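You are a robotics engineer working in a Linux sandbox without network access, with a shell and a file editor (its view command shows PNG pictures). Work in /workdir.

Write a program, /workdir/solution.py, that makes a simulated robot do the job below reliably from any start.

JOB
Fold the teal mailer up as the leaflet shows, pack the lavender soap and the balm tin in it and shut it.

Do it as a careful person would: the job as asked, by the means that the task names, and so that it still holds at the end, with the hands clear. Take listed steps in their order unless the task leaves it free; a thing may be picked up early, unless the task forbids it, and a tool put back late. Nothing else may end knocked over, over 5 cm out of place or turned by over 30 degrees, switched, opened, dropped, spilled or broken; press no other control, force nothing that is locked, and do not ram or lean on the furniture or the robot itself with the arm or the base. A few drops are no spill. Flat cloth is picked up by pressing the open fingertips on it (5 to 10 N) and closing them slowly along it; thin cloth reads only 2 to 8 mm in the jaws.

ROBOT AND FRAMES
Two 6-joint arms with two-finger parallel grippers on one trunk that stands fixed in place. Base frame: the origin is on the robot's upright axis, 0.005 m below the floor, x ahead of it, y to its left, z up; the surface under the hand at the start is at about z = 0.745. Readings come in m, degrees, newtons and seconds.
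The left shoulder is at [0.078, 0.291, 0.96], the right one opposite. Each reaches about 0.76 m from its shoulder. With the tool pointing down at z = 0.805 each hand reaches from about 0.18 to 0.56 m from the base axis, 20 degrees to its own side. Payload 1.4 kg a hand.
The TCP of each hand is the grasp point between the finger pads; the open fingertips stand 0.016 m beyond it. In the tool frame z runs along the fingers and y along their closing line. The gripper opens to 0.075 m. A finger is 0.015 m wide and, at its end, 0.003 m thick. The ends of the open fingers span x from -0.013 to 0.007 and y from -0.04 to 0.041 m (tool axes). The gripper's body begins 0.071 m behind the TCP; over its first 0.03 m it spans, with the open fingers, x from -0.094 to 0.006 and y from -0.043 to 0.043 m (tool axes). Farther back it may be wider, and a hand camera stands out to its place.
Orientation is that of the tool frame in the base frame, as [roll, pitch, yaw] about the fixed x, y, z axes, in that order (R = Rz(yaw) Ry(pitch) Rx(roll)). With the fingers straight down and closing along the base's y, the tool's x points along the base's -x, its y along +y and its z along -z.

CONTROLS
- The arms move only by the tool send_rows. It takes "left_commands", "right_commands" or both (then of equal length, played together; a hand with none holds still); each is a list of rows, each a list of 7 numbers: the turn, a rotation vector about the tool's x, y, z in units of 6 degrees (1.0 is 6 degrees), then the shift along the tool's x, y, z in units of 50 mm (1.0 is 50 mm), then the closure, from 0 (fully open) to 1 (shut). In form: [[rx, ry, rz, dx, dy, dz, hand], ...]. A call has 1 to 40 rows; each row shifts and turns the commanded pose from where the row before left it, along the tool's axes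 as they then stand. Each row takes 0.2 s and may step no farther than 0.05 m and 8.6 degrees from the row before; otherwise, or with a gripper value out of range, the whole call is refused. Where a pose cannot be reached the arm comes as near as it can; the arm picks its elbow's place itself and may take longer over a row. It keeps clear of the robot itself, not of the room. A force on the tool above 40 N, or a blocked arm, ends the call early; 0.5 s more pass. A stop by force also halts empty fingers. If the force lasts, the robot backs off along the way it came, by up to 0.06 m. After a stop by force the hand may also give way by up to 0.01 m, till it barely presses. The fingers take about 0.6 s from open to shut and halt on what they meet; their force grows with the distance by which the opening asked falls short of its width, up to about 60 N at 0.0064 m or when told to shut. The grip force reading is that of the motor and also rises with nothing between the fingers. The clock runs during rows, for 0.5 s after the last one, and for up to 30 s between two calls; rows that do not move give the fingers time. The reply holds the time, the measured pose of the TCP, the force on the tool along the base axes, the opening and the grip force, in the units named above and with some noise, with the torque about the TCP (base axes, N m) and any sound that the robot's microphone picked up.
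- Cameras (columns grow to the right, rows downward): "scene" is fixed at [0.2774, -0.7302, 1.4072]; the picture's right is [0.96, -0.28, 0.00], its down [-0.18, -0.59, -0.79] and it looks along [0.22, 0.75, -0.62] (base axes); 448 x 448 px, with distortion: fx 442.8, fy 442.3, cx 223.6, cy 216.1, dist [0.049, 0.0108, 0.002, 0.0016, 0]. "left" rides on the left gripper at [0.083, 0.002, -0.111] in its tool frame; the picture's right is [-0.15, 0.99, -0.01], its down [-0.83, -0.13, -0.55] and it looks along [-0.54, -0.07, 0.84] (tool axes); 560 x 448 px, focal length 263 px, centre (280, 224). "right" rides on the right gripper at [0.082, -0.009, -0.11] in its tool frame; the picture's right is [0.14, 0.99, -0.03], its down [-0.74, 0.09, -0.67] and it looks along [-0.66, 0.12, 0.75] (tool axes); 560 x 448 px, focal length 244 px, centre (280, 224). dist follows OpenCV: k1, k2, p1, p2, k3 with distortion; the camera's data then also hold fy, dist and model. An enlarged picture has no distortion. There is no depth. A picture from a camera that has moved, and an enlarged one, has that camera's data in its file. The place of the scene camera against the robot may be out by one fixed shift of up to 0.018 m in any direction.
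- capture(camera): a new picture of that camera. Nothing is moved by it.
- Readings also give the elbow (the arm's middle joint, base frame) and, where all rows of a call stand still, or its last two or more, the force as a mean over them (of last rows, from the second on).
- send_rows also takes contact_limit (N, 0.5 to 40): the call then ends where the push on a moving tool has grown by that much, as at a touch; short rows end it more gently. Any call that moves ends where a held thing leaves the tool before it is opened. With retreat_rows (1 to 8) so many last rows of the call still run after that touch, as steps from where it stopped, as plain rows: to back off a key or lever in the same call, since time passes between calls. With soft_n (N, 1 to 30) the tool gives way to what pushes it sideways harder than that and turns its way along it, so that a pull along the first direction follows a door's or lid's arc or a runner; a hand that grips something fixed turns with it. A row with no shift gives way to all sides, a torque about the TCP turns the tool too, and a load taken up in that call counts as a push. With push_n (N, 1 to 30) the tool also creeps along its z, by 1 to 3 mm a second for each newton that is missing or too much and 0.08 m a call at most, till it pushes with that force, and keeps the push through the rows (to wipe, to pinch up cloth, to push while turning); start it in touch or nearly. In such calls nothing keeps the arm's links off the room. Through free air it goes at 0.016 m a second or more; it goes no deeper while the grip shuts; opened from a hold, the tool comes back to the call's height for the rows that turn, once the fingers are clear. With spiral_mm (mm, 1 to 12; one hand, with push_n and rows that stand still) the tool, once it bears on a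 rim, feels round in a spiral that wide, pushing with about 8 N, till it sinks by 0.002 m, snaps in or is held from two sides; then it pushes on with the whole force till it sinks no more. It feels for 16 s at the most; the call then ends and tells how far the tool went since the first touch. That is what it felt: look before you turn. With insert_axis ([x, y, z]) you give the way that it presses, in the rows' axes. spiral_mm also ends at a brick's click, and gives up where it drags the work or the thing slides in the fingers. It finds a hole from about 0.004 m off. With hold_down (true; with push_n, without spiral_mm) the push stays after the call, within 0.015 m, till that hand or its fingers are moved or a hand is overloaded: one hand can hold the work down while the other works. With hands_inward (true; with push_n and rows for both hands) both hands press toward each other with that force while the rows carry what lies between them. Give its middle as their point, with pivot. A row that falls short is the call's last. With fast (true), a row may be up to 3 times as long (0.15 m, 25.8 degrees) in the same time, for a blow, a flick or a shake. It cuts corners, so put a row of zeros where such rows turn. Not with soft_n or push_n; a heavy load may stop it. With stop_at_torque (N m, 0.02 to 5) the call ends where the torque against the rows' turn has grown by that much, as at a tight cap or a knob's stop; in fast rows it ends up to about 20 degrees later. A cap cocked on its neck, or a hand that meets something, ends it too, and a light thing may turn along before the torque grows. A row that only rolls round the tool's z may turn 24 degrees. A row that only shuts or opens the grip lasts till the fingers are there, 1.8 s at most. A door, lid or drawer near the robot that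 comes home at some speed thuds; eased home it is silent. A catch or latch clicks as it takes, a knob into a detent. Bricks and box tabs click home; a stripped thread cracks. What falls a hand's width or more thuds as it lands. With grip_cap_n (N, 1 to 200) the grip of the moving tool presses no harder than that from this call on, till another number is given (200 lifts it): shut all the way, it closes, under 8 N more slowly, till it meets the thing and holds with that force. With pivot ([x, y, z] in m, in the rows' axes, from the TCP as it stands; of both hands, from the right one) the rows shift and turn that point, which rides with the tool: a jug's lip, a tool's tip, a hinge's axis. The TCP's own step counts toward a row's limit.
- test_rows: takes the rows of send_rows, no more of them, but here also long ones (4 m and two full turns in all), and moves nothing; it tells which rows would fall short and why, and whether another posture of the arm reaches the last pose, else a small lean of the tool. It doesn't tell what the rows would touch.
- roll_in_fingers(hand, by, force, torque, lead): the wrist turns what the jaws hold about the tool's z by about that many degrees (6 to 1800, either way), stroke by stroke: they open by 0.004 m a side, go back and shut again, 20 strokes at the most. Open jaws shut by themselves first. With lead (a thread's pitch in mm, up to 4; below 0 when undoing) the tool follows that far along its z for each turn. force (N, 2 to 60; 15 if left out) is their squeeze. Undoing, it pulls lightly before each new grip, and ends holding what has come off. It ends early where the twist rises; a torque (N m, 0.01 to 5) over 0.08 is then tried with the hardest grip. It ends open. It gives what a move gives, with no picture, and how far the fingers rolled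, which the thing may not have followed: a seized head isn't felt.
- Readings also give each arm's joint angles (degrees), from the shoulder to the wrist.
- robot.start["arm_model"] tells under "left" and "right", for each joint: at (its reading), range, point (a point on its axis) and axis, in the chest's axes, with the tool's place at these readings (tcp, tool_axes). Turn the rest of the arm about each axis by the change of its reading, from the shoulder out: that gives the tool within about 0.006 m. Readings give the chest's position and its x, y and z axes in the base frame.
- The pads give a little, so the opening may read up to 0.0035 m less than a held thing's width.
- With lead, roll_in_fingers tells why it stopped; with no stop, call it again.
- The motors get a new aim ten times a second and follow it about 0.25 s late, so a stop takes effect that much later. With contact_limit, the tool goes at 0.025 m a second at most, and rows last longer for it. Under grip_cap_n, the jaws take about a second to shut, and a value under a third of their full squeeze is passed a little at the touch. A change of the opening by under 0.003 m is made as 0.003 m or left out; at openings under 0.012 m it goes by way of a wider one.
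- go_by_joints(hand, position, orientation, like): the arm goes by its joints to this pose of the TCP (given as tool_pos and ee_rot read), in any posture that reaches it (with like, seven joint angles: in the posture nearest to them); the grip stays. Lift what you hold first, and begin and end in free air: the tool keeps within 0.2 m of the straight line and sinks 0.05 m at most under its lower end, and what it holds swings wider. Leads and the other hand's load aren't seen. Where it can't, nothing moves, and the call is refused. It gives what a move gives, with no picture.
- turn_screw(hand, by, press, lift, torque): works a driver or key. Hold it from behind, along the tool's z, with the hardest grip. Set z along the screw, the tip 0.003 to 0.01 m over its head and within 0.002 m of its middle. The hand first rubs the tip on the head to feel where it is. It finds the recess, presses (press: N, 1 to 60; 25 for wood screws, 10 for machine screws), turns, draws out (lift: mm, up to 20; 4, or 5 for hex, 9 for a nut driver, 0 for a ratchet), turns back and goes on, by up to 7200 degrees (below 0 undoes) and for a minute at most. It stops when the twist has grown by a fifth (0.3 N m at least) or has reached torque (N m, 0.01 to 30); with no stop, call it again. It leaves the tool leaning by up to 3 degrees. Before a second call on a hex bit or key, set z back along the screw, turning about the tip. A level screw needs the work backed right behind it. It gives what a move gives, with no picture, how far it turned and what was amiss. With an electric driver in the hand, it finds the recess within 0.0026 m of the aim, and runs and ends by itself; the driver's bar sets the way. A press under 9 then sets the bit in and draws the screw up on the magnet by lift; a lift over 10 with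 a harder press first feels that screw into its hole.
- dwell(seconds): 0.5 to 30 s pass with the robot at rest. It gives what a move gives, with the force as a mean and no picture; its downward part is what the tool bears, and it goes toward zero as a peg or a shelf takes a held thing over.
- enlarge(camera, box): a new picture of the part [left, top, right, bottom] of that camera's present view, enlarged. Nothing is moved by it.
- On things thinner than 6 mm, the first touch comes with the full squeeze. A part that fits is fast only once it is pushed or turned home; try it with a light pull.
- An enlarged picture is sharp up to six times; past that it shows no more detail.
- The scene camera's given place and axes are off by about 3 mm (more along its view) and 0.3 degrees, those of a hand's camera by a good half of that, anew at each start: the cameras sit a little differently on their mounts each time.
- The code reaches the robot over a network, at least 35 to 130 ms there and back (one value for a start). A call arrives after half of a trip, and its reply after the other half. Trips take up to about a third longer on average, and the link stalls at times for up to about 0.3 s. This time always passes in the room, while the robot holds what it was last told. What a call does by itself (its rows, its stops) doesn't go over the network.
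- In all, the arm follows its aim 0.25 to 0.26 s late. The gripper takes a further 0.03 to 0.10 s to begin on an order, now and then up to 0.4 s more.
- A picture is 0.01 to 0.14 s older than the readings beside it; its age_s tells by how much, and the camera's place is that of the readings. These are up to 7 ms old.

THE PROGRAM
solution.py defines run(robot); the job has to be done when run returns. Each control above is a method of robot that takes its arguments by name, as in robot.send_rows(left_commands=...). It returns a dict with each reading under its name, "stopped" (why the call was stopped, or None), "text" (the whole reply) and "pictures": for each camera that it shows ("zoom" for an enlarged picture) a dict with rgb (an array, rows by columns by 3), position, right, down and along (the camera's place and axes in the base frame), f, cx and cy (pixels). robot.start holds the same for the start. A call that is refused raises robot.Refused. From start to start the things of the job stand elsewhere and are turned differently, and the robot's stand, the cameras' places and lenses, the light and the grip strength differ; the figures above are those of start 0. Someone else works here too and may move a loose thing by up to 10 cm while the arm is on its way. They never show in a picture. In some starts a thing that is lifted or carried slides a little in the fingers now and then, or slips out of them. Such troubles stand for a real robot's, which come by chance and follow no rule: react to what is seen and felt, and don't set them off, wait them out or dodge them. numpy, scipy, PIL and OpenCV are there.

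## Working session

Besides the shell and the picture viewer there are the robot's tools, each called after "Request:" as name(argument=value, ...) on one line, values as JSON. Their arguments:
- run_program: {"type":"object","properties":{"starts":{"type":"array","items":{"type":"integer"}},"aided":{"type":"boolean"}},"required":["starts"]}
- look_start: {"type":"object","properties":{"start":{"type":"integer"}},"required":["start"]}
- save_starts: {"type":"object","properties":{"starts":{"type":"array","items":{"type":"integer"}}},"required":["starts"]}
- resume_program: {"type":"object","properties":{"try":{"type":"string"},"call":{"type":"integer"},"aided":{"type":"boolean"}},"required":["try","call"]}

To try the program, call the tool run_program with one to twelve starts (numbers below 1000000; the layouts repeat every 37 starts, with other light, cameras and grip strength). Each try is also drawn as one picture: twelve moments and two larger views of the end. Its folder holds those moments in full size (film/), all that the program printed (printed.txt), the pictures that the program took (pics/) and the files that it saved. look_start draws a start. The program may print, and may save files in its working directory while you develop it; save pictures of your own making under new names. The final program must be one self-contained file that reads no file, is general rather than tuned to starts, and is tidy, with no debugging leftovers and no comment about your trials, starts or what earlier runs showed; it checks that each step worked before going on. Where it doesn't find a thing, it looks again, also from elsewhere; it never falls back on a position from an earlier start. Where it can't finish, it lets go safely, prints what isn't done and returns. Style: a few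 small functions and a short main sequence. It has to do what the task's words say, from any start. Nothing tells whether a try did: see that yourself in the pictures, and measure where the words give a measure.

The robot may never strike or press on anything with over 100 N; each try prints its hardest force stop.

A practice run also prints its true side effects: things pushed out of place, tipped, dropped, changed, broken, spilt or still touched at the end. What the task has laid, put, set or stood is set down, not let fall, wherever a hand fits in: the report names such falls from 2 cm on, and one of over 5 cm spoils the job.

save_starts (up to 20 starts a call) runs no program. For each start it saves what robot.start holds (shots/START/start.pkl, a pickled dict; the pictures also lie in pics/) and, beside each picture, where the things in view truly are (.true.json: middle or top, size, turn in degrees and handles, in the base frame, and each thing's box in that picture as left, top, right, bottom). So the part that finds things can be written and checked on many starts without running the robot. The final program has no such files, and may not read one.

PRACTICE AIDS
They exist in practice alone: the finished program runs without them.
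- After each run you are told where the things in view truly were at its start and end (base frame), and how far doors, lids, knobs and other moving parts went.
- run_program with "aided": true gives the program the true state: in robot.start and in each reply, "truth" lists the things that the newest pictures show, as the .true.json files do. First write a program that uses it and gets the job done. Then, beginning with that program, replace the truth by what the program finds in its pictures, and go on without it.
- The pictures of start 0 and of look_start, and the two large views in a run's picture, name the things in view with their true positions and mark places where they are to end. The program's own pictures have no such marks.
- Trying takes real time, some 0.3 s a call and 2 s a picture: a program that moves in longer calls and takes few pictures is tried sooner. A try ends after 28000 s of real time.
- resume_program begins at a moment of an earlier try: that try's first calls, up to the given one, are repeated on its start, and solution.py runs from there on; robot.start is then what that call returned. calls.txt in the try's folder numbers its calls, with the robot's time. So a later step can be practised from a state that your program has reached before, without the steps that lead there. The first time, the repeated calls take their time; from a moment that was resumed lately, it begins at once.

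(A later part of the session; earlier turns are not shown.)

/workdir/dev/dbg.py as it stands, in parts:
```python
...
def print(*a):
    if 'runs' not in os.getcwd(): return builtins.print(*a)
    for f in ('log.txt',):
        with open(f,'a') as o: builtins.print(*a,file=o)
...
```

View /tmp/s2.png

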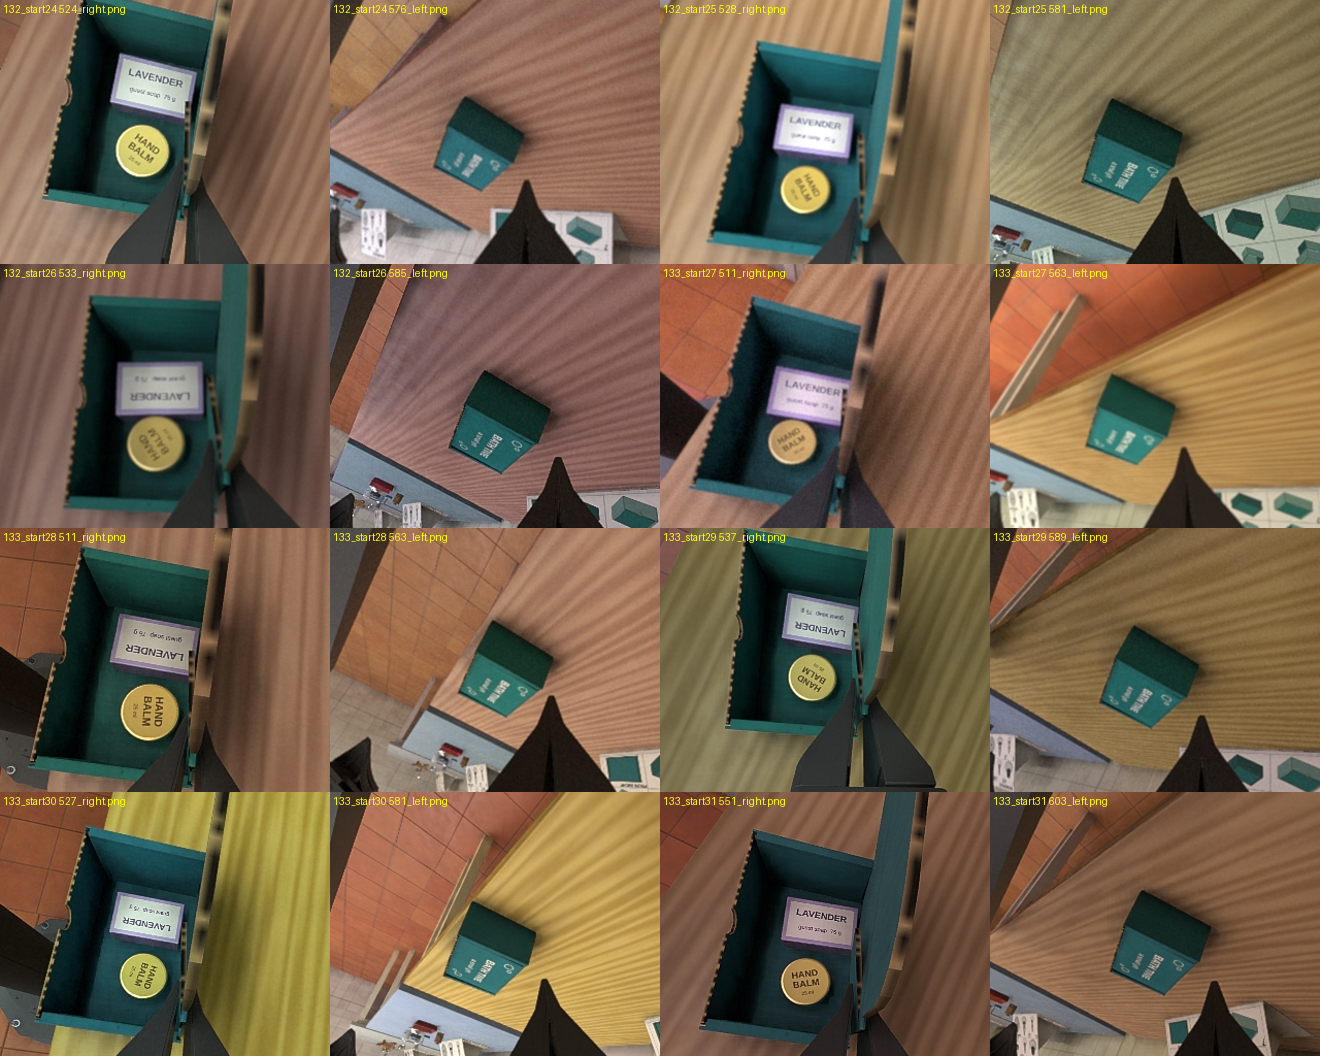

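```bash
cd /workdir; sed -n 185,375p solution.py; sed -n 315,372p runs/133_start31/calls.txt | tr '\n' ';'; for d in runs/13[123]_start*; do echo; echo -n "$d: "; grep -v "send_rows$\|capture$\|enlarge$" $d/calls.txt | tr '\n' ';'; done
```

```text
            twist = self.forward(near)[1].T @ frame
            near[5] = np.arctan2(twist[1, 0] - twist[0, 1], twist[0, 0] + twist[1, 1]) * self.axes[5] @ self.tool[:, 2]
        q = true = self.inverse(tip - frame @ self.TIP, frame, near)
        for _ in range(2):
            q = true - self.error_terms(q, np.zeros(6)) @ self.errors
        return q

    def margin(self, tip, frame):
        """Degrees left to the nearest joint limit or to the trunk at this pose; below zero it is out of reach."""
        q = self.solve(tip, frame)
        if np.linalg.norm(self.corrected(q, np.zeros(6)).tip - tip) > 3 * MM:
            return -90
        camera, motor = tip + frame @ self.CAMERA, tip + frame @ self.MOTOR
        space = min(camera[0] - 0.178, np.hypot(motor[0], max(abs(motor[1]) - 0.38, 0)) - 0.24)
        return min(self.leeway(q), space / MM)

    def leeway(self, q):
        return np.degrees(min((q - self.limits[:, 0]).min(), (self.limits[:, 1] - q).min()))

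    def order(self, q):
        """The pose to command so that the joints get to q against their friction and the load."""
        heading = np.clip(self.heading + (q - self.goal) / np.radians(0.1), -1, 1)
        self.trim = self.trim * np.clip(1 - np.abs(heading - self.heading), 0, 1) * np.exp(-np.abs(q - self.goal) / 0.2)
        self.heading, self.goal = heading, q
        torque = self.jacobian(q).T @ self.load
        friction = self.IDLE_FRICTION + self.LOAD_FRICTION * np.abs(torque - self.gravity(q))
        lead = (torque + friction * heading) / self.STIFFNESS + self.trim
        self.wanted = (*self.forward(np.clip(q + lead, *self.limits.T))[:2], self.gap)
        return self.wanted

    def nudge(self):
        """An order that takes up what the joints have stopped short of their goal."""
        miss = self.goal - self.q
        miss[0] -= np.radians(self.errors[6]) * self.heading[0]
        off = np.abs(miss) > np.radians(0.1)
        self.trim = np.where(off, np.where(np.sign(miss) == self.heading, self.trim + 0.8 * miss, 0), self.trim)
        self.heading = np.where(off, np.sign(miss), self.heading)
        return self.order(self.goal)

    def row(self, tcp, frame, gap):
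        """The row toward an order, no longer than a row may be."""
        place, axes = self.command
        turn, shift = rotvec(axes.T @ frame), axes.T @ (tcp - place)
        part = 1 / max(1, np.linalg.norm(turn) / np.radians(8.5), np.linalg.norm(shift) / 0.049)
        self.command = (place + axes @ shift * part, axes @ matrix(turn * part))
        return [float(v) for v in (*np.degrees(turn * part) / 6, *shift * part / 0.05, 1 - gap / 75)]

    @property
    def behind(self):
        return not all(np.allclose(a, b) for a, b in zip(self.command, self.wanted))


class Rig:
    """Both arms, moved through waypoints."""

    def __init__(self, robot):
        self.robot, self.clicks = robot, 0
        self.arms = {hand: Arm(hand, robot.start) for hand in SIDE}

    def __getitem__(self, hand):
        return self.arms[hand]

    def read(self, reply):
        for arm in self.arms.values():
            arm.read(reply)
        self.clicks += reply.get("heard", "").count("click")

    def play(self, orders, **options):
        """One call; gives why it ended early, if it did."""
        reply = self.robot.send_rows(**{hand + "_commands": [self[hand].row(*order) for order in some]
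                                        for hand, some in orders.items()}, **options)
        self.read(reply)
        trouble = reply["stopped"] or next((str(reply[key]) for key in reply if "out of reach" in key), None)
        if trouble:
            self.anchor()
        return trouble

    def anchor(self):
        """Sets the commanded poses anew, after an early end has left them unknown."""
        for hand, arm in self.arms.items():
            place, axes = arm.command = arm.pose
            angles = Rotation.from_matrix(axes).as_euler("xyz", degrees=True)
            with suppress(self.robot.Refused):
                self.read(self.robot.go_by_joints(hand=hand, position=place.tolist(), orientation=angles.tolist(),
                                                  like=arm.angles))

    def send(self, orders, **options):
        """Plays the orders, going on after harmless interruptions; tells whether they ran to their end."""
        setbacks = 0
        while orders and setbacks < 6:
            trouble = self.play({hand: some[:40] for hand, some in orders.items()}, **options)
            options, done = {}, 40
            if trouble:
                setbacks += 1
                row = re.search(r"row (\d+)", trouble)
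                if not row or "stopped" in trouble and "left the tool" not in trouble:
                    break
                done = int(row[1]) + (0 if "stopped" in trouble else setbacks)
            count = max(map(len, orders.values())) - done
            orders = {hand: orders.get(hand, [])[done:] or [arm.wanted] * max(count, 1)
                      for hand, arm in self.arms.items() if arm.behind or hand in orders and count > 0}
        for hand in orders:
            self[hand].give_in()
        return not orders

    def move_both(self, paths, step=25, turn=6, **options):
        """Moves the hands in straight lines and in step, by at most so many mm and degrees a row."""
        orders = {hand: [] for hand in paths}
        for ways in zip(*paths.values()):
            legs, count = [], 1
            for hand, way in zip(paths, ways):
                arm, start = self[hand], self[hand].aim
                shift = ZERO if way.tip is None else way.tip - start.tip
                twist = ZERO if way.axes is None else rotvec(start.axes.T @ way.axes)
                arm.gap = arm.gap if way.gap is None else way.gap
                legs.append((arm, start, shift, twist, arm.load, np.r_[way.force, way.torque]))
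                count = max(count, np.linalg.norm(shift) / MM / step, np.degrees(np.linalg.norm(twist)) / turn)
            for arm, start, shift, twist, before, after in legs:
                for t in np.linspace(0, 1, int(np.ceil(count - 0.05)) + 1)[1:]:
                    arm.load = before + t * (after - before)
                    q = arm.solve(start.tip + t * shift, start.axes @ matrix(t * twist), arm.goal)
                    if arm.leeway(q) < -4:
                        raise Failure(f"the {arm.name} hand cannot reach {start.tip + t * shift}")
                    orders[arm.name].append(arm.order(q))
        return self.send(orders, **options)

    def move(self, hand, *ways, **options):
        return self.move_both({hand: ways}, **options)

    def swing_both(self, paths):
        """Moves the hands through free air by their joints."""
        orders = {hand: [] for hand in paths}
        for ways in zip(*paths.values()):
            legs = [(self[hand], self[hand].goal, self[hand].solve(way.tip, way.axes), way.gap)
                    for hand, way in zip(paths, ways)]
            count = 1
            for arm, start, end, _ in legs:
                poses = [arm.forward(start + t * (end - start)) for t in np.linspace(0, 1, 5)]
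                for a, b in zip(poses, poses[1:]):
                    count = max(count, 4 * np.linalg.norm(b[0] - a[0]) / 0.035,
                                4 * np.degrees(np.linalg.norm(rotvec(a[1].T @ b[1]))) / 7.5)
            for arm, start, end, gap in legs:
                arm.gap, arm.load = arm.gap if gap is None else gap, np.zeros(6)
                orders[arm.name] += map(arm.order, np.linspace(start, end, int(count) + 2)[1:])
        return self.send(orders)

    def swing(self, hand, *ways):
        return self.swing_both({hand: ways})

    def shift(self, hand, by, gap=None, **options):
        return self.move(hand, Way(self[hand].aim.tip + by, gap=gap), **options)

    def settle(self, *hands, within=1.2):
        for _ in range(3):
            late = [h for h in hands if np.linalg.norm(self[h].now.tip - self[h].aim.tip) > within * MM]
            if late:
                self.send({hand: [self[hand].nudge()] for hand in late})

    def wait(self, seconds):
        self.read(self.robot.dwell(seconds=seconds))

    def jaws(self, hand, gap, **options):
        """Opens or shuts the jaws where they are; gives the opening that they reach."""
        arm = self[hand]
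        arm.gap, arm.wanted = gap, (*arm.wanted[:2], gap)
        self.send({hand: [arm.wanted]}, **options)
        return arm.opening


# ---------------------------------------------------------------- the mailer's shape

def cut_out():
    """The blank's panels: parent, a point on the crease, the crease's axis, and the outline (mm).

    x runs to the mailer's right and y toward its lid. A side panel's name ends in the sign of its x.
    """
    def whole(half):
        return half + [(-x, y) for x, y in half[::-1]]

    panels = {
        "base": (None, None, None, whole([(88.3, -56.5), (88.3, 56.5)])),
        "front": ("base", -56.5 * Y, -X, whole([(4, -111.3), (9, -115), (11, -121.5), (85, -121.5), (85, -56.5)])),
        "back": ("base", 56.5 * Y, X, whole([(85, 56.5), (85, 121.4)])),
        "lid": ("back", 121.4 * Y, X, whole([(77, 121.4), (77, 231.1)])),
        "tuck": ("lid", 231.1 * Y, X,
                 whole([(72.3, 231.1), (72.3, 270), (70.5, 278), (66.5, 284.5), (60, 288.7), (52, 290.3)])),
    }
    ear = [(85, 60), (134, 60), (137.5, 64), (137.5, 103.5), (113, 117.3), (85, 119.3)]
    for s in (1, -1):
        for name, parent, crease, outline in (
                ("front ear", "front", 85, [(x, -y) for x, y in ear[::-1]]),
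315 427.4 s send_rows;316 432.4 s send_rows;317 433.8 s send_rows;318 436.1 s send_rows;319 437.9 s send_rows;320 439.7 s send_rows;321 442.1 s send_rows;322 444.4 s send_rows;323 445.2 s send_rows;324 446.5 s send_rows;325 447.9 s send_rows;326 449.3 s send_rows;327 451.9 s send_rows;328 452.7 s go_by_joints;329 453.6 s go_by_joints;330 455.8 s send_rows;331 459.4 s dwell;332 460.2 s send_rows;333 461.0 s send_rows;334 461.1 s enlarge;335 461.2 s capture;336 461.4 s capture;337 462.4 s send_rows;338 463.2 s send_rows;339 464.2 s send_rows;340 465.6 s send_rows;341 468.4 s send_rows;342 468.5 s enlarge;343 468.6 s capture;344 468.8 s capture;345 469.7 s send_rows;346 471.8 s send_rows;347 473.2 s send_rows;348 474.0 s send_rows;349 475.1 s send_rows;350 475.9 s send_rows;351 477.7 s send_rows;352 478.5 s send_rows;353 479.4 s send_rows;354 487.2 s send_rows;355 492.8 s send_rows;356 494.3 s send_rows;357 496.6 s send_rows;358 498.4 s send_rows;359 500.2 s send_rows;360 502.6 s send_rows;361 503.4 s send_rows;362 504.4 s send_rows;363 505.6 s send_rows;364 507.0 s send_rows;365 511.0 s send_rows;366 514.6 s dwell;367 515.4 s send_rows;368 516.5 s send_rows;369 516.6 s enlarge;370 516.7 s capture;371 516.8 s capture;372 517.7 s send_rows;
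runs/131_start20: 315 418.0 s dwell;359 486.9 s dwell;
runs/131_start21: 324 456.4 s dwell;362 515.0 s go_by_joints;363 515.9 s go_by_joints;367 525.2 s dwell;
runs/131_start22: 360 514.0 s dwell;402 582.1 s dwell;449 640.8 s go_by_joints;450 641.6 s go_by_joints;
runs/131_start23: 300 405.1 s go_by_joints;301 406.0 s go_by_joints;307 417.6 s dwell;347 480.5 s dwell;356 486.8 s go_by_joints;357 487.6 s go_by_joints;
runs/132_start24: 316 448.5 s go_by_joints;317 449.4 s go_by_joints;319 455.0 s dwell;361 524.2 s dwell;
runs/132_start25: 333 438.2 s dwell;342 444.7 s go_by_joints;343 445.5 s go_by_joints;367 487.1 s dwell;
runs/132_start26: 325 446.6 s dwell;367 514.4 s dwell;376 521.2 s go_by_joints;377 522.1 s go_by_joints;
runs/133_start27: 310 429.3 s dwell;352 496.1 s dwell;
runs/133_start28: 311 452.4 s dwell;351 517.7 s dwell;
runs/133_start29: 72 97.1 s go_by_joints;73 97.9 s go_by_joints;76 101.6 s go_by_joints;77 102.4 s go_by_joints;338 470.7 s dwell;373 525.1 s dwell;386 536.7 s go_by_joints;387 537.5 s go_by_joints;
runs/133_start30: 323 438.5 s go_by_joints;324 439.3 s go_by_joints;330 451.1 s dwell;366 506.7 s dwell;
runs/133_start31: 67 84.5 s go_by_joints;68 85.4 s go_by_joints;328 452.7 s go_by_joints;329 453.6 s go_by_joints;331 459.4 s dwell;366 514.6 s dwell;
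```

```bash
cd /workdir && cat dev/full.py; sed -n 1,200p dev/de.py; grep -n "Failure" solution.py
```

```text
import sys; sys.path.insert(0,'/workdir/dev')
from de import *
def run(robot):
    chain(robot)
# dev: real Eyes with comparison against truth
from dbg import *
import time
TN={'soap':'lavender soap','tin':'balm tin'}
_vi=View.__init__
def vi(self,picture,arm=None):
    _vi(self,picture,arm); self.picture=picture
View.__init__=vi
def pack_view(v): return (v.picture,v.arm and v.arm.name,v.q,v.heading)
def diff(b,t,g=None):
    o=f"d{(t.axes().T@(b.centre-t.centre)*1000).round(1)} dy{wrap(b.yaw-t.yaw):.1f} "
    return ' '.join(o.split())+' '+' '.join(f"{short(k)}{b.folds[k]:.0f}/{t.folds[k]:.0f}" for k in CREASES if abs(b.folds[k]-t.folds[k])>2.5)
class DevEyes(Eyes):
    cheat=False; gauge=(np.zeros(3),0,np.zeros(3)); nl=0
    def truth(s):
        d=s.rig.robot
        if 'teal mailer' not in d.T: return None
        t=d.box(); dc,dy,c0=s.gauge
        return Mailer(c0+dc+rot(Z,dy)@(t.centre-c0),t.yaw+dy,t.folds)
    def views(s,*a):
        s.last=super().views(*a); return s.last
    def calibrate(s,views):
        d=s.rig.robot; t0=time.time(); rec=dict(views=[pack_view(v) for v in views],box=s.box,errors=s.errors,cov=s.covariance)
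        pickle.dump(rec,open(f'cal{d.n}.pk','wb'))
        ok=super().calibrate(views); s.gauge=DevEyes.gauge; t=s.truth()
        print(f'[{d.n}] calibrated {ok}',t and diff(s.box,t))
        for k,p in s.PARTS.items(): print('    ',k,' '.join(f'{v:.2f}' for v in s.errors[p]))
        if t: s.gauge=(s.box.centre-t.centre,wrap(s.box.yaw-t.yaw),t.centre)
        s.calibrated=True; return ok
    def look(s,expected,*a,**k):
        d=s.rig.robot; before=s.box; b=super().look(expected,*a,**k); t=s.truth(); who=sys._getframe(1).f_code.co_name
        if not s.__dict__.get('calibrated',d.n>60): pass
        elif t:
            d.log(who); print('      look',diff(b,t))
            pickle.dump(dict(views=[pack_view(v) for v in s.latest],doubt=[v.doubt for v in s.latest],errors=s.errors,before=before,expected=expected,truth=t,tilt=d.T['teal mailer']['tilt'],who=who,hands={h:(s.rig[h].now,s.rig[h].opening) for h in SIDE}),open(f'look{d.n:04d}.pk','wb'))
            if s.cheat: s.box=Mailer(np.r_[t.centre[:2],before.centre[2]],t.yaw,t.folds)
        else: print(f"[{d.n}] {who} box{(b.centre*1000).round().astype(int)} y{b.yaw:.0f} "+' '.join(f"{short(k)}{v:.0f}" for k,v in b.folds.items() if abs(v)>2.5))
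        return s.box
    def judge(s,k,*a):
        print('judge',short(k),[round(s.agreement(s.box.folded({k:x}))-s.agreement(s.box)) for x in a[:2]]); return super().judge(k,*a)
    def notice(s,view,name):
        th=super().notice(view,name); d=s.rig.robot; t=d.T.get(TN[name])
        print(f'[{d.n}] notice',name,view.arm and view.arm.name,th and ((th.centre[:2]*1000).round(),round(th.yaw)),t and (t['centre'],t['yaw'],t['tilt']))
        if not th and view.arm: pickle.dump(dict(view=pack_view(view),errors=s.errors,floor=s.floor,name=name),open(f'miss{d.n:04d}.pk','wb'))
        return th
def begin(robot,state=None,cheat=False):
    d=Spy(robot,state); eyes=DevEyes.__new__(DevEyes)
    if state: eyes.__dict__.update(d.mem['eyes']); eyes.rig=d.rig
    else: eyes.__init__(d.rig)
    eyes.cheat=cheat; d.eyes=eyes
    return d,d.rig,eyes
def mark(d,name):
    d.mem['eyes']={k:v for k,v in d.eyes.__dict__.items() if k not in('rig','last','latest')}; d.mark(name)
def steps(rig,eyes):
    S=sol; m=rig.robot.mem; A=rig,eyes; h=lambda:m['h']; o=lambda:OTHER[m['h']]
    def front(): m['h']=front_hand(eyes.box); S.raise_front(*A,h())
    return dict(a=lambda:S.lay_out(*A),b=front,c=lambda:S.raise_back(*A,o()),d=lambda:(S.fold_ears(*A,h()),S.hand_over(*A,h()),S.fold_ears(*A,o())),
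        e=lambda:(S.clamp_ears(*A,o()),S.fold_side(*A,h())),f=lambda:(S.leave_side(*A,o()),S.fold_side(*A,o()),S.leave_side(*A,h(),o()),[S.seat_side(*A,x) for x in SIDE]),
        g=lambda:S.pack_both(*A),h=lambda:S.fold_wings(*A),i=lambda:S.tuck_in(*A),j=lambda:S.press_lid(*A))
def chain(robot,state=None,upto='z',cheat=False,pre=None):
    import traceback
    d,rig,eyes=begin(robot,state,cheat)
    if pre: pre(d)
    try:
        for k,f in steps(rig,eyes).items():
            if (state[-1] if state else '')<k<=upto: f(); mark(d,k); d.snap(k,at=eyes.box.centre+.05*Z,w=.25 if k<'e' else .17)
    except Exception as e:
        print('EXC',repr(e),[f'{f.name}:{f.lineno}' for f in traceback.extract_tb(e.__traceback__)[1:]]); d.log('exc',list(SIDE)); d.snap('exc',at=eyes.box.centre+.05*Z,w=.25)
    return d
def tab(d,hand,tag=''):
    s=-SIDE[hand]; b=d.eyes.truth(); o,t,i=np.radians([b.folds[n,s] for n in('outer','top','inner')]); a=d.rig[hand]
    p=88.3+65*np.exp(1j*o)+6.7*np.exp(1j*(o+t))+66*np.exp(1j*(o+t+i)); R=b.axes().T
    key=np.array([p.real/.3,p.imag/.25,b.folds['front']/2,b.folds['back']/2,a.opening/.5,a.force[2]/10])
    if np.abs(key-d.mem.get('tab',0)).max()<1 and not tag.startswith('!'): return
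    d.mem['tab']=key
    ax=R@a.now.axes; tilt=np.degrees(np.arcsin(ax[2,1]*np.sign(ax[0,1])*-s)); yw=np.degrees(np.arcsin(ax[1,1]*np.sign(ax[0,1])*s))
    print(' '.join(f"[{d.n}] {tag} tab {p.real:.1f},{p.imag:.1f} o{np.degrees(o):.1f} t{np.degrees(t):.0f} F{b.folds['front']:.0f} B{b.folds['back']:.0f} g{a.opening:.1f}/{d.r[hand+'_finger_force']:.0f}N tip{(R@(a.now.tip-b.centre)*1000*[s,1,1]).round().astype(int)} f{(R@a.force*[s,1,1]).round().astype(int)}".split()).replace('[ ','['))

def tabtrace(d,*names,chunk=40):
    for n in names:
        def w(rig,box,hand,*a,f=getattr(sol,n),n=n):
            old=d.chunk; d.chunk=chunk; d.hook=lambda:tab(d,hand,n[:5])
            try: return f(rig,box,hand,*a)
            finally: d.hook=None; d.chunk=old
        setattr(sol,n,w)
20:class Failure(Exception):
26:        raise Failure(trouble)
36:            raise Failure(trouble)
307:                        raise Failure(f"the {arm.name} hand cannot reach {start.tip + t * shift}")
1188:    raise Failure("the tabs of a side wall do not click")
1254:        raise Failure(f"the {name} is not to be seen")
1552:    except (Failure, robot.Refused) as trouble:
1555:            with suppress(Failure, robot.Refused):
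```

```bash
cd /workdir && cat > solution.py <<'E'
def run(robot):
    s = robot.start
    print(s["stopped"])
    print({k: v for k, v in s.items() if k not in ("pictures", "text", "arm_model", "truth")})
E
```

```text
(no output)
```

Request:
resume_program(try="133_start31", call=327)

```text
start 31: the program ran to its end; ended at 452 s after 0 calls; force stops 1, the hardest at 40 N; side effects: gift right back ear is still touched; gift left side is still touched; gift left inner is still touched; gift right front ear is still touched; gift left roll is still touched; picture: runs/134_start31/film.png
truly, at the start (base frame, m): teal mailer middle [0.392, -0.078, 0.741], turned -146.0 degrees; lavender soap middle [0.425, 0.184, 0.75], turned -57.0 degrees; teal mailer inside top [0.394, -0.081, 0.742], turned -146.0 degrees; balm tin middle [0.337, -0.286, 0.748], turned -2.0 degrees; teal mailer right back ear middle [0.35, -0.212, 0.741], turned to 0.0 degrees (shut 90.0, open 0.0); teal mailer right outer wall middle [0.292, -0.146, 0.741], turned to -0.0 degrees (shut 90.0, open 0.0); teal mailer right wall top middle [0.262, -0.166, 0.741], turned to 0.0 degrees (shut 90.0, open 0.0); teal mailer right inner wall middle [0.233, -0.185, 0.741], turned to 0.0 degrees (shut 90.0, open 0.0); teal mailer right lid wing middle [0.407, -0.281, 0.741], turned to 0.0 degrees (shut 90.0, open 0.0); teal mailer back wall middle [0.442, -0.152, 0.741], turned to -0.0 degrees (shut 90.0, open 0.0); teal mailer lid middle [0.491, -0.224, 0.741], turned to -0.0 degrees (shut 90.0, open 0.0); teal mailer right front ear middle [0.252, -0.067, 0.741], turned to -0.0 degrees (shut 90.0, open 0.0); teal mailer front wall middle [0.343, -0.004, 0.741], turned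 to 0.0 degrees (shut 90.0, open 0.0); teal mailer tuck flap middle [0.538, -0.293, 0.741], turned to -0.0 degrees (shut 90.0, open 0.0); teal mailer left back ear middle [0.532, -0.089, 0.741], turned to 0.0 degrees (shut 90.0, open 0.0); teal mailer left lid wing middle [0.575, -0.168, 0.741], turned to 0.0 degrees (shut 90.0, open 0.0)
truly, at the end (base frame, m): teal mailer middle [0.371, 0.0, 0.741], turned -90.0 degrees; lavender soap middle [0.458, 0.401, 0.75], turned 1.0 degrees; balm tin middle [0.466, -0.411, 0.748], turned 19.0 degrees; teal mailer left outer wall middle [0.372, 0.088, 0.773], turned to 89.8 degrees (shut 90.0, open 0.0); teal mailer left inner wall middle [0.372, 0.082, 0.775], turned to 100.2 degrees (shut 90.0, open 0.0); teal mailer right back ear middle [0.404, -0.085, 0.773], turned to 90.1 degrees (shut 90.0, open 0.0); teal mailer left back ear middle [0.405, 0.085, 0.773], turned to 89.5 degrees (shut 90.0, open 0.0); teal mailer left wall top middle [0.372, 0.085, 0.806], turned to 80.1 degrees (shut 90.0, open 0.0); teal mailer left front ear middle [0.338, 0.085, 0.773], turned to 89.5 degrees (shut 90.0, open 0.0); teal mailer right front ear middle [0.337, -0.085, 0.773], turned to 90.3 degrees (shut 90.0, open 0.0); teal mailer right outer wall middle [0.37, -0.121, 0.741], turned to 0.8 degrees (shut 90.0, open 0.0); teal mailer right wall top middle [0.37, -0.157, 0.742], turned to -0.0 degrees (shut 90.0, open 0.0); teal mailer back wall middle [0.43, -0.001, 0.773], turned to 86.1 degrees (shut 90.0, open 0.0); teal mailer front wall middle [0.312, 0.0, 0.773], turned to 86.4 degrees (shut 90.0, open 0.0); teal mailer right lid wing middle [0.435, -0.102, 0.861], turned to 0.0 degrees (shut 90.0, open 0.0); teal mailer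 left lid wing middle [0.437, 0.1, 0.861], turned to 0.5 degrees (shut 90.0, open 0.0)
truly, parts that move: teal mailer right back ear turns from 90 (shut) to 0 (open) degrees: 0 at the start, -1.4 to 172 on the way, 90.1 at the end; teal mailer right outer wall turns from 90 (shut) to 0 (open) degrees: -0 at the start, -0 to 5.9 on the way, 0.8 at the end; teal mailer right wall top turns from 90 (shut) to 0 (open) degrees: 0 at the start, 0 to 0 on the way, -0 at the end; teal mailer right inner wall turns from 90 (shut) to 0 (open) degrees: 0 at the start, 0 to 0 on the way, -0 at the end; teal mailer right lid wing turns from 90 (shut) to 0 (open) degrees: 0 at the start, 0 to 0 on the way, 0 at the end; teal mailer back wall turns from 90 (shut) to 0 (open) degrees: -0 at the start, -0.2 to 108.6 on the way, 86.1 at the end; teal mailer lid turns from 90 (shut) to 0 (open) degrees: -0 at the start, -6.8 to 47.5 on the way, -0.6 at the end; teal mailer right front ear turns from 90 (shut) to 0 (open) degrees: -0 at the start, -1.2 to 172 on the way, 90.3 at the end
stopped in row 9 (left hand): the held thing left the tool; the commanded pose is now the measured one
{'stopped': 'stopped in row 9 (left hand): the held thing left the tool; the commanded pose is now the measured one', 'time_s': 451.9, 'left_tool_pos': [0.3815, 0.0897, 0.7614], 'left_ee_rot': [175.8, 42.7, 174.2], 'left_wrist_force': [-2.8, 0.7, 3.5], 'left_wrist_torque': [-0.07, 0.06, 0.01], 'left_finger_gap': 0.0095, 'left_finger_force': 3.3, 'left_joint angles': [41.7, 29.5, 0.0, 133.2, -17.3, 117.1, 28.9], 'left_elbow': [0.1719, 0.2001, 1.19], 'right_tool_pos': [0.3783, -0.084, 0.7689], 'right_ee_rot': [-177.1, 51.0, -177.2], 'right_wrist_force': [-0.7, -1.3, 5.8], 'right_wrist_torque': [0.15, 0.72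, -0.06], 'right_finger_gap': 0.0021, 'right_finger_force': 49.7, 'right_joint angles': [45.4, 29.2, 0.0, 138.3, -28.0, 124.2, 31.1], 'right_elbow': [0.1649, -0.194, 1.1898], "left joints allow a turn about the tool's z of": [20.0, -90.0], 'chest position': [-0.0003, 0.0001, 0.96], 'chest axes': [[1.0, 0.0, 0.0002], [0.0, 1.0, 0.0], [-0.0002, 0.0, 1.0]], 'heard': 'click, click', 'stops so far': '1, the hardest at 40 N', 'stopped in row 9 (left hand)': 'the held thing left the tool; the commanded pose is now the measured one'}
```

```bash
cd /workdir && cp bak/solution_131.py solution.py && cat $(ls -d runs/134*)/printed.txt; sed -n 1140,1235p solution.py
```

```text
stopped in row 9 (left hand): the held thing left the tool; the commanded pose is now the measured one
{'stopped': 'stopped in row 9 (left hand): the held thing left the tool; the commanded pose is now the measured one', 'time_s': 451.9, 'left_tool_pos': [0.3815, 0.0897, 0.7614], 'left_ee_rot': [175.8, 42.7, 174.2], 'left_wrist_force': [-2.8, 0.7, 3.5], 'left_wrist_torque': [-0.07, 0.06, 0.01], 'left_finger_gap': 0.0095, 'left_finger_force': 3.3, 'left_joint angles': [41.7, 29.5, 0.0, 133.2, -17.3, 117.1, 28.9], 'left_elbow': [0.1719, 0.2001, 1.19], 'right_tool_pos': [0.3783, -0.084, 0.7689], 'right_ee_rot': [-177.1, 51.0, -177.2], 'right_wrist_force': [-0.7, -1.3, 5.8], 'right_wrist_torque': [0.15, 0.72, -0.06], 'right_finger_gap': 0.0021, 'right_finger_force': 49.7, 'right_joint angles': [45.4, 29.2, 0.0, 138.3, -28.0, 124.2, 31.1], 'right_elbow': [0.1649, -0.194, 1.1898], "left joints allow a turn about the tool's z of": [20.0, -90.0], 'chest position': [-0.0003, 0.0001, 0.96], 'chest axes': [[1.0, 0.0, 0.0002], [0.0, 1.0, 0.0], [-0.0002, 0.0, 1.0]], 'heard': 'click, click', 'stops so far': '1, the hardest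 at 40 N', 'stopped in row 9 (left hand)': 'the held thing left the tool; the commanded pose is now the measured one'}
    rig.move(holder, lifted, step=10)
    rig.swing(hand, side_way(box, s, 170, 70, 50, 0, 25))
    rig.move(hand, side_way(box, s, 155, 7, 50, 0, 25))
    rig.settle(hand)
    rig.move(hand, side_way(box, s, 150, 5, 50, 0, 25), side_way(box, s, 115, 5, 50, 0, 25), step=8)
    rig.move(holder, lowered, step=10)


def roll_over(rig, box, hand):
    """Lifts a side with the finger under it, and rolls it up and over the ears."""
    s = -SIDE[hand]
    arc = [side_way(box, s, 113 * np.cos(np.radians(a)), 113 * np.sin(np.radians(a)), np.interp(a, [45, 85], [50, 25]), 0,
                    np.interp(a, [15, 45], [25, 45])) for a in range(15, 106, 10)]
    opening = [side_way(box, s, -29, 109, 25, gap) for gap in range(5, 76, 5)]
    rig.move(hand, *arc, *opening, step=10)
    rig.move(hand, *[side_way(box, s, *stage[:4], press=stage[4]) for stage in (
        (-42, 97, 25, 75, 2), (-50, 85, 25, 75, 3), (-53, 72, 25, 68, 3), (-53, 60, 22, 62, 3), (-51, 50, 18, 58, 3),
        (-47, 40, 13, 52, 2.5), (-41, 30, 8, 45, 2))], step=4)


def pinch_side(rig, box, hand):
    """Squeezes the inner wall against the outer one, following the jaws as they shut."""
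    gap = rig.jaws(hand, 0, grip_cap_n=60)
    for _ in range(20):
        if gap < 11:
            break
        rig.move(hand, *[side_way(box, -SIDE[hand], 1.5 - gap, 24, (gap - 9) / 5, gap, press=6)._replace(gap=0)] * 6, step=4)
        gap = rig[hand].opening
    require(7 < gap < 11, "an inner side wall does not roll down")


def on_ridge(box, hand, press, above=0, inward=0):
    return palm_on(box, box.at(-84 * SIDE[hand], -38, 67 + above), 45, None, -press * Z, inward * SIDE[hand])


def press_ridge(rig, box, hand):
    """Presses the rolled wall down with the palm, the jaws guiding it, till its tabs click into their slots."""
    for gap, most in ((9.7, 20), (9.4, 22), (9.7, 24), (9.1, 24)):
        rig.move(hand, rig[hand].now._replace(axes=on_ridge(box, hand, 0).axes))
        rig.jaws(hand, 13)
        rig.move(hand, on_ridge(box, hand, 0, 10), step=3)
        rig.jaws(hand, gap)
        rig.move(hand, *[on_ridge(box, hand, press) for press in range(0, most + 1, 2)], step=1.5)
        rig.wait(3)
        rig.move(hand, on_ridge(box, hand, 12))
        if rig.clicks:
            return rig.jaws(hand, 0)
        rig.move(hand, on_ridge(box, hand, 6), on_ridge(box, hand, 0))
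    raise Failure("the tabs of a side wall do not click")


def leave_side(rig, eyes, *hands):
    for hand in hands:
        rig.move(hand, rig[hand].now)
        rig.jaws(hand, 26)
        rig.shift(hand, eyes.box.axes() @ [0, -25, 75] * MM)
        park(rig, hand)
    eyes.look(eyes.box)


def seat_side(rig, eyes, hand):
    """Presses a rolled wall fully home, with the palm tilted onto its inner edge."""
    path = [on_ridge(eyes.box, hand, press, 0, 8) for press in (*range(0, 18, 2), *[17] * 8, 12, 6, 0)]
    rig.swing(hand, raised(path[0], 80)._replace(gap=45))
    rig.move(hand, raised(path[0], 10), step=12)
    rig.move(hand, *path, step=3)
    rig.move(hand, raised(path[0], 80), step=15)
    park(rig, hand)
    eyes.look(eyes.box)


def latched(box, s):
    return box.folded({"front": 89, "back": 89, **{(name, s): 90 for name in ("front ear", "back ear", "outer", "top", "inner")}})


def fold_side(rig, eyes, hand):
    box, s, holder = eyes.box, -SIDE[hand], OTHER[hand]
    hold = riding(rig[holder].now, box, "base")
    rig.clicks = 0
    slip_under(rig, box, hand, bearing(hold(box.tipped(-90 * s * X, -s * Y, 6)), 12), bearing(hold(box), 12))
    roll_over(rig, box, hand)
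    pinch_side(rig, box, hand)
    press_ridge(rig, box, hand)
    eyes.look(latched(box, s))


def fold_box(rig, eyes):
    first = front_hand(eyes.box)
    second = OTHER[first]
    raise_front(rig, eyes, first)
    raise_back(rig, eyes, second)
    fold_ears(rig, eyes, first)
    hand_over(rig, eyes, first)
    fold_ears(rig, eyes, second)
    clamp_ears(rig, eyes, second)
    fold_side(rig, eyes, first)
```

```bash
cd /workdir && cat > solution.py <<'E'
def run(robot):
    s = robot.start
    print({k: v for k, v in s.items() if k not in ("pictures", "text", "arm_model", "truth")})
E
sed -n 50,75p runs/133_start31/calls.txt | tr '\n' ';'; sed -n 60,80p runs/133_start29/calls.txt | tr '\n' ';'
```

```text
50 57.3 s capture;51 58.8 s send_rows;52 59.7 s send_rows;53 60.5 s send_rows;54 61.3 s send_rows;55 62.8 s send_rows;56 64.6 s send_rows;57 65.8 s send_rows;58 68.9 s send_rows;59 70.3 s send_rows;60 71.3 s send_rows;61 72.6 s send_rows;62 72.7 s capture;63 75.3 s send_rows;64 78.1 s send_rows;65 80.0 s send_rows;66 83.7 s send_rows;67 84.5 s go_by_joints;68 85.4 s go_by_joints;69 87.0 s send_rows;70 89.5 s send_rows;71 89.6 s enlarge;72 89.7 s capture;73 89.8 s capture;74 90.2 s enlarge;75 90.3 s capture;60 78.7 s send_rows;61 78.8 s enlarge;62 79.0 s enlarge;63 81.3 s send_rows;64 81.3 s capture;65 83.6 s send_rows;66 85.8 s send_rows;67 85.8 s capture;68 88.2 s send_rows;69 94.0 s send_rows;70 94.1 s capture;71 96.4 s send_rows;72 97.1 s go_by_joints;73 97.9 s go_by_joints;74 99.5 s send_rows;75 100.8 s send_rows;76 101.6 s go_by_joints;77 102.4 s go_by_joints;78 103.1 s send_rows;79 105.1 s send_rows;80 106.3 s send_rows;
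```

Request:
resume_program(try="133_start31", call=66)

```text
start 31: the program ran to its end; ended at 84 s after 0 calls; force stops 1, the hardest at 40 N; side effects: none; picture: runs/135_start31/film.png
truly, at the start (base frame, m): teal mailer middle [0.392, -0.078, 0.741], turned -146.0 degrees; lavender soap middle [0.425, 0.184, 0.75], turned -57.0 degrees; teal mailer inside top [0.394, -0.081, 0.742], turned -146.0 degrees; balm tin middle [0.337, -0.286, 0.748], turned -2.0 degrees; teal mailer right back ear middle [0.35, -0.212, 0.741], turned to 0.0 degrees (shut 90.0, open 0.0); teal mailer right outer wall middle [0.292, -0.146, 0.741], turned to -0.0 degrees (shut 90.0, open 0.0); teal mailer right wall top middle [0.262, -0.166, 0.741], turned to 0.0 degrees (shut 90.0, open 0.0); teal mailer right inner wall middle [0.233, -0.185, 0.741], turned to 0.0 degrees (shut 90.0, open 0.0); teal mailer right lid wing middle [0.407, -0.281, 0.741], turned to 0.0 degrees (shut 90.0, open 0.0); teal mailer back wall middle [0.442, -0.152, 0.741], turned to -0.0 degrees (shut 90.0, open 0.0); teal mailer lid middle [0.491, -0.224, 0.741], turned to -0.0 degrees (shut 90.0, open 0.0); teal mailer right front ear middle [0.252, -0.067, 0.741], turned to -0.0 degrees (shut 90.0, open 0.0); teal mailer front wall middle [0.343, -0.004, 0.741], turned to 0.0 degrees (shut 90.0, open 0.0); teal mailer tuck flap middle [0.538, -0.293, 0.741], turned to -0.0 degrees (shut 90.0, open 0.0); teal mailer left back ear middle [0.532, -0.089, 0.741], turned to 0.0 degrees (shut 90.0, open 0.0); teal mailer left lid wing middle [0.575, -0.168, 0.741], turned to 0.0 degrees (shut 90.0, open 0.0)
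truly, at the end (base frame, m): teal mailer middle [0.377, -0.016, 0.741], turned -166.0 degrees; lavender soap middle [0.458, 0.401, 0.75], turned 1.0 degrees; teal mailer inside top [0.378, -0.02, 0.742], turned -166.0 degrees; balm tin middle [0.466, -0.411, 0.748], turned 19.0 degrees; teal mailer lid middle [0.419, -0.187, 0.741], turned to 0.0 degrees (shut 90.0, open 0.0); teal mailer left front ear middle [0.462, 0.096, 0.741], turned to -0.0 degrees (shut 90.0, open 0.0); teal mailer right lid wing middle [0.321, -0.212, 0.741], turned to 0.0 degrees (shut 90.0, open 0.0); teal mailer back wall middle [0.398, -0.103, 0.741], turned to 0.0 degrees (shut 90.0, open 0.0); teal mailer tuck flap middle [0.439, -0.269, 0.741], turned to 0.0 degrees (shut 90.0, open 0.0); teal mailer front wall middle [0.355, 0.07, 0.741], turned to -0.0 degrees (shut 90.0, open 0.0); teal mailer left lid wing middle [0.517, -0.163, 0.741], turned to 0.0 degrees (shut 90.0, open 0.0); teal mailer right back ear middle [0.291, -0.128, 0.741], turned to 0.0 degrees (shut 90.0, open 0.0); teal mailer left outer wall middle [0.494, 0.013, 0.741], turned to 0.0 degrees (shut 90.0, open 0.0); teal mailer left wall top middle [0.529, 0.022, 0.741], turned to 0.0 degrees (shut 90.0, open 0.0); teal mailer left back ear middle [0.505, -0.075, 0.741], turned to 0.0 degrees (shut 90.0, open 0.0); teal mailer left inner wall middle [0.563, 0.03, 0.741], turned to 0.0 degrees (shut 90.0, open 0.0)
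truly, parts that move: teal mailer right back ear turns from 90 (shut) to 0 (open) degrees: 0 at the start, 0 to 0 on the way, 0 at the end; teal mailer right outer wall turns from 90 (shut) to 0 (open) degrees: -0 at the start, -0 to -0 on the way, -0 at the end; teal mailer right wall top turns from 90 (shut) to 0 (open) degrees: 0 at the start, 0 to 0 on the way, 0 at the end; teal mailer right inner wall turns from 90 (shut) to 0 (open) degrees: 0 at the start, 0 to 0 on the way, 0 at the end; teal mailer right lid wing turns from 90 (shut) to 0 (open) degrees: 0 at the start, 0 to 0 on the way, 0 at the end; teal mailer back wall turns from 90 (shut) to 0 (open) degrees: -0 at the start, -0 to -0 on the way, 0 at the end; teal mailer lid turns from 90 (shut) to 0 (open) degrees: -0 at the start, -0 to -0 on the way, 0 at the end; teal mailer right front ear turns from 90 (shut) to 0 (open) degrees: -0 at the start, -0 to -0 on the way, -0 at the end
{'stopped': 'stopped in row 15 (left hand): the force on the tool passed its limit at 40 N (the readings are from after the stop); the commanded pose is now the measured one', 'time_s': 83.7, 'left_tool_pos': [0.4517, 0.1368, 0.7533], 'left_ee_rot': [177.5, 17.0, 154.5], 'left_wrist_force': [-0.3, 0.2, 0.0], 'left_wrist_torque': [0.0, -0.02, 0.02], 'left_finger_gap': 0.0, 'left_finger_force': 0.1, 'left_joint angles': [23.6, 42.8, 0.0, 99.8, 20.3, 91.9, -1.8], 'left_elbow': [0.2429, 0.2201, 1.154], 'right_tool_pos': [0.4009, -0.186, 0.7586], 'right_ee_rot': [-178.0, 4.5, -160.4], 'right_wrist_force': [-0.4, -0.8, 0.5], 'right_wrist_torque': [-0.01, -0.01, 0.02], 'right_finger_gap': 0.0, 'right_finger_force': 22.2, 'right_joint angles': [19.4, 40.0, 0.0, 103.3, 32.2, 92.0, -0.2], 'right_elbow': [0.2389, -0.237, 1.1618],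 "left joints allow a turn about the tool's z of": [120.0, -120.0], "right joints allow a turn about the tool's z of": [120.0, -120.0], 'chest position': [-0.0001, 0.0001, 0.96], 'chest axes': [[1.0, 0.0001, 0.0], [-0.0001, 1.0, 0.0], [0.0, 0.0, 1.0]], 'stops so far': '1, the hardest at 40 N', 'stopped in row 15 (left hand)': 'the force on the tool passed its limit at 40 N (the readings are from after the stop); the commanded pose is now the measured one'}
```

```bash
cd /workdir && cp bak/solution_131.py solution.py; sed -n 1240,1385p solution.py
```

```text
        seat_side(rig, eyes, hand)


def find(rig, eyes, name):
    """Where a thing was seen last; if it is not known, the scene camera and then the hands search for it."""
    for y in (-0.3, 0.3):
        if not eyes.things[name]:
            eyes.notice(eyes.view("scene", np.array([0.4, y, eyes.floor]), 0.35), name)
    for outlook in SEARCH_OUTLOOKS:
        for hand in SIDE:
            if not eyes.things[name]:
                eyes.notice(view_from(rig, eyes, hand, outlook), name)
                park(rig, hand)
    if not eyes.things[name]:
        raise Failure(f"the {name} is not to be seen")
    return eyes.things[name]


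def grasp(centre, heading, lean, gap=None):
    """The jaws round a thing that lies there, the hand leaning toward that heading."""
    return Way(centre + 8 * MM * Z, rot(Z, heading) @ rot(Y, lean) @ tool(-Z, X), gap)


def easiest_grasp(arm, name, thing):
    """The heading and the lean for taking a thing: square to it and as for packing, if the reach allows."""
    if name == "soap":
        options = [(thing.yaw + end + skew, abs(skew) / 4) for end in (0, 180) for skew in (0, 10, -10, 20, -20)]
    else:
        options = [(180 + skew, abs(skew) / 100) for skew in range(-120, 121, 20)]

    def ease(heading, cost, lean):
        way = grasp(thing.centre, heading, lean)
        return min(10, *(arm.margin(*raised(way, height)[:2]) for height in (0, 70))) - cost - abs(lean - PACKING_LEAN) / 10

    heading, _, lean = max(((*option, lean) for option in options for lean in (0, 15, 30, 45)), key=lambda entry: ease(*entry))
    return heading, lean


def holds(arm):
    return 38 < arm.opening < 62


def close_on(rig, hand, way):
    """Lowers the open jaws round a thing, and grips it unless a finger has landed on something."""
    rig.move(hand, way, step=8)
    if rig[hand].now.tip[2] < way.tip[2] + 6 * MM:
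        rig.jaws(hand, 0, grip_cap_n=25)
    return holds(rig[hand])


@checked("the soap or the tin cannot be gripped", 6)
def pick(rig, eyes, name):
    """Looks at a thing from close by and grips it; gives the hand and its lean."""
    thing = find(rig, eyes, name)
    hand = "left" if thing.centre[1] > 0 else "right"
    rig.swing(hand, raised(grasp(thing.centre, *easiest_grasp(rig[hand], name, thing), 75), 70))
    seen = eyes.notice(eyes.view(hand), name)
    if seen and np.linalg.norm(seen.centre - thing.centre) < 25 * MM:
        heading, lean = easiest_grasp(rig[hand], name, seen)
        way = grasp(seen.centre, heading, lean, 75)
        rig.move(hand, raised(way, 30))
        rig.settle(hand, within=2)
        if close_on(rig, hand, way):
            return hand, lean
        rig.jaws(hand, 75)
        rig.move(hand, raised(way, 90))
    park(rig, hand)


def put_down(rig, eyes, name, hand, way):
    """Carries what the hand holds low over the table, and sets it down."""
    width = rig[hand].opening
    rig.shift(hand, 18 * MM * Z, step=8)
    rig.move(hand, raised(way, 16), step=15)
    if holds(rig[hand]):
        rig.move(hand, way, step=4)
    rig.jaws(hand, min(width + 15, 75))
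    rig.move(hand, raised(way, 70))
    eyes.notice(eyes.view(hand), name)
    park(rig, hand)


def room(place, box):
    """How far a place is from the blank's way to the middle, and from where the work is done."""
    stages = [box, *route(box)]
    swept = np.vstack([tracks(a, b).reshape(-1, 3) for a, b in zip(stages, stages[1:])])
    return min(np.linalg.norm(swept - place, axis=1).min() - 0.02, abs(place[1]) - 0.33)


@checked("the soap or the tin stays in the way", 5)
def set_aside(rig, eyes, name):
    """Moves a thing out to its side of the table if it lies in the way."""
    def best_place(s):
        places = [np.array([x, s * y, eyes.floor]) for y in np.arange(0.4, 0.55, 0.02) for x in (0.47, 0.5, 0.44)]
        return max(places, key=lambda place: min(room(place, eyes.box), 0.07))

    def clear():
        centre = find(rig, eyes, name).centre
        return room(centre, eyes.box) > min(room(best_place(np.sign(centre[1])), eyes.box), 0.07) - 0.02

    if not clear():
        hand, lean = pick(rig, eyes, name)
        put_down(rig, eyes, name, hand, grasp(best_place(SIDE[hand]), 180, lean))
    return clear()


def box_way(box, x, y=-35, z=97, gap=None):
    """The jaws round a thing at this place in or over the box (mm)."""
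    return grasp(box.at(x, y, z), box.yaw - 90, PACKING_LEAN, gap)


def lift_over(rig, box, hand, x):
    """Lifts what the hand holds over the box's wall."""
    rig.shift(hand, 18 * MM * Z, step=8)
    rig.move(hand, box_way(box, -SIDE[hand] * 170), step=20)
    rig.move(hand, box_way(box, x), box_way(box, x, 4, 72), step=20)


def regrip(rig, box, hand, x, y):
    """Grips a thing that lies off its place in the box, and lifts it a little."""
    rig.swing(hand, box_way(box, -SIDE[hand] * 170, gap=64))
    rig.move(hand, box_way(box, x), box_way(box, x, min(y, 4), 72), step=20)
    rig.settle(hand)
    held = close_on(rig, hand, box_way(box, x, y, 3))
    rig.move(hand, box_way(box, x, y, 14 if held else 60), step=4)


def set_in(rig, box, hand, x):
    """Sets what the hand still holds down in the box, and takes the hand out."""
    rig.settle(hand)
    if holds(rig[hand]):
        rig.move(hand, box_way(box, x, 7, 11.5), step=10)
        rig.move(hand, box_way(box, x, 7, 1.5), step=3)
        rig.jaws(hand, rig[hand].opening + 7)
    rig.move(hand, box_way(box, x, -8, 67), box_way(box, x), box_way(box, -SIDE[hand] * 170))


def stowed(box, name, thing):
    """Whether a thing lies in the box so that it leaves room for the wings, the tuck and what is packed next."""
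    half = np.abs(rot(Z, thing.yaw - box.yaw)[:2]) @ [40, 25, 0] if name == "soap" else 26
    place = box.local(thing.centre)[:2]
    return (place - half > [-71, -49]).all() and (place + half < [5 if name == "soap" else 63, 59]).all()


@checked("the soap or the tin does not get into the box", 6)
def pack(rig, eyes, name):
```

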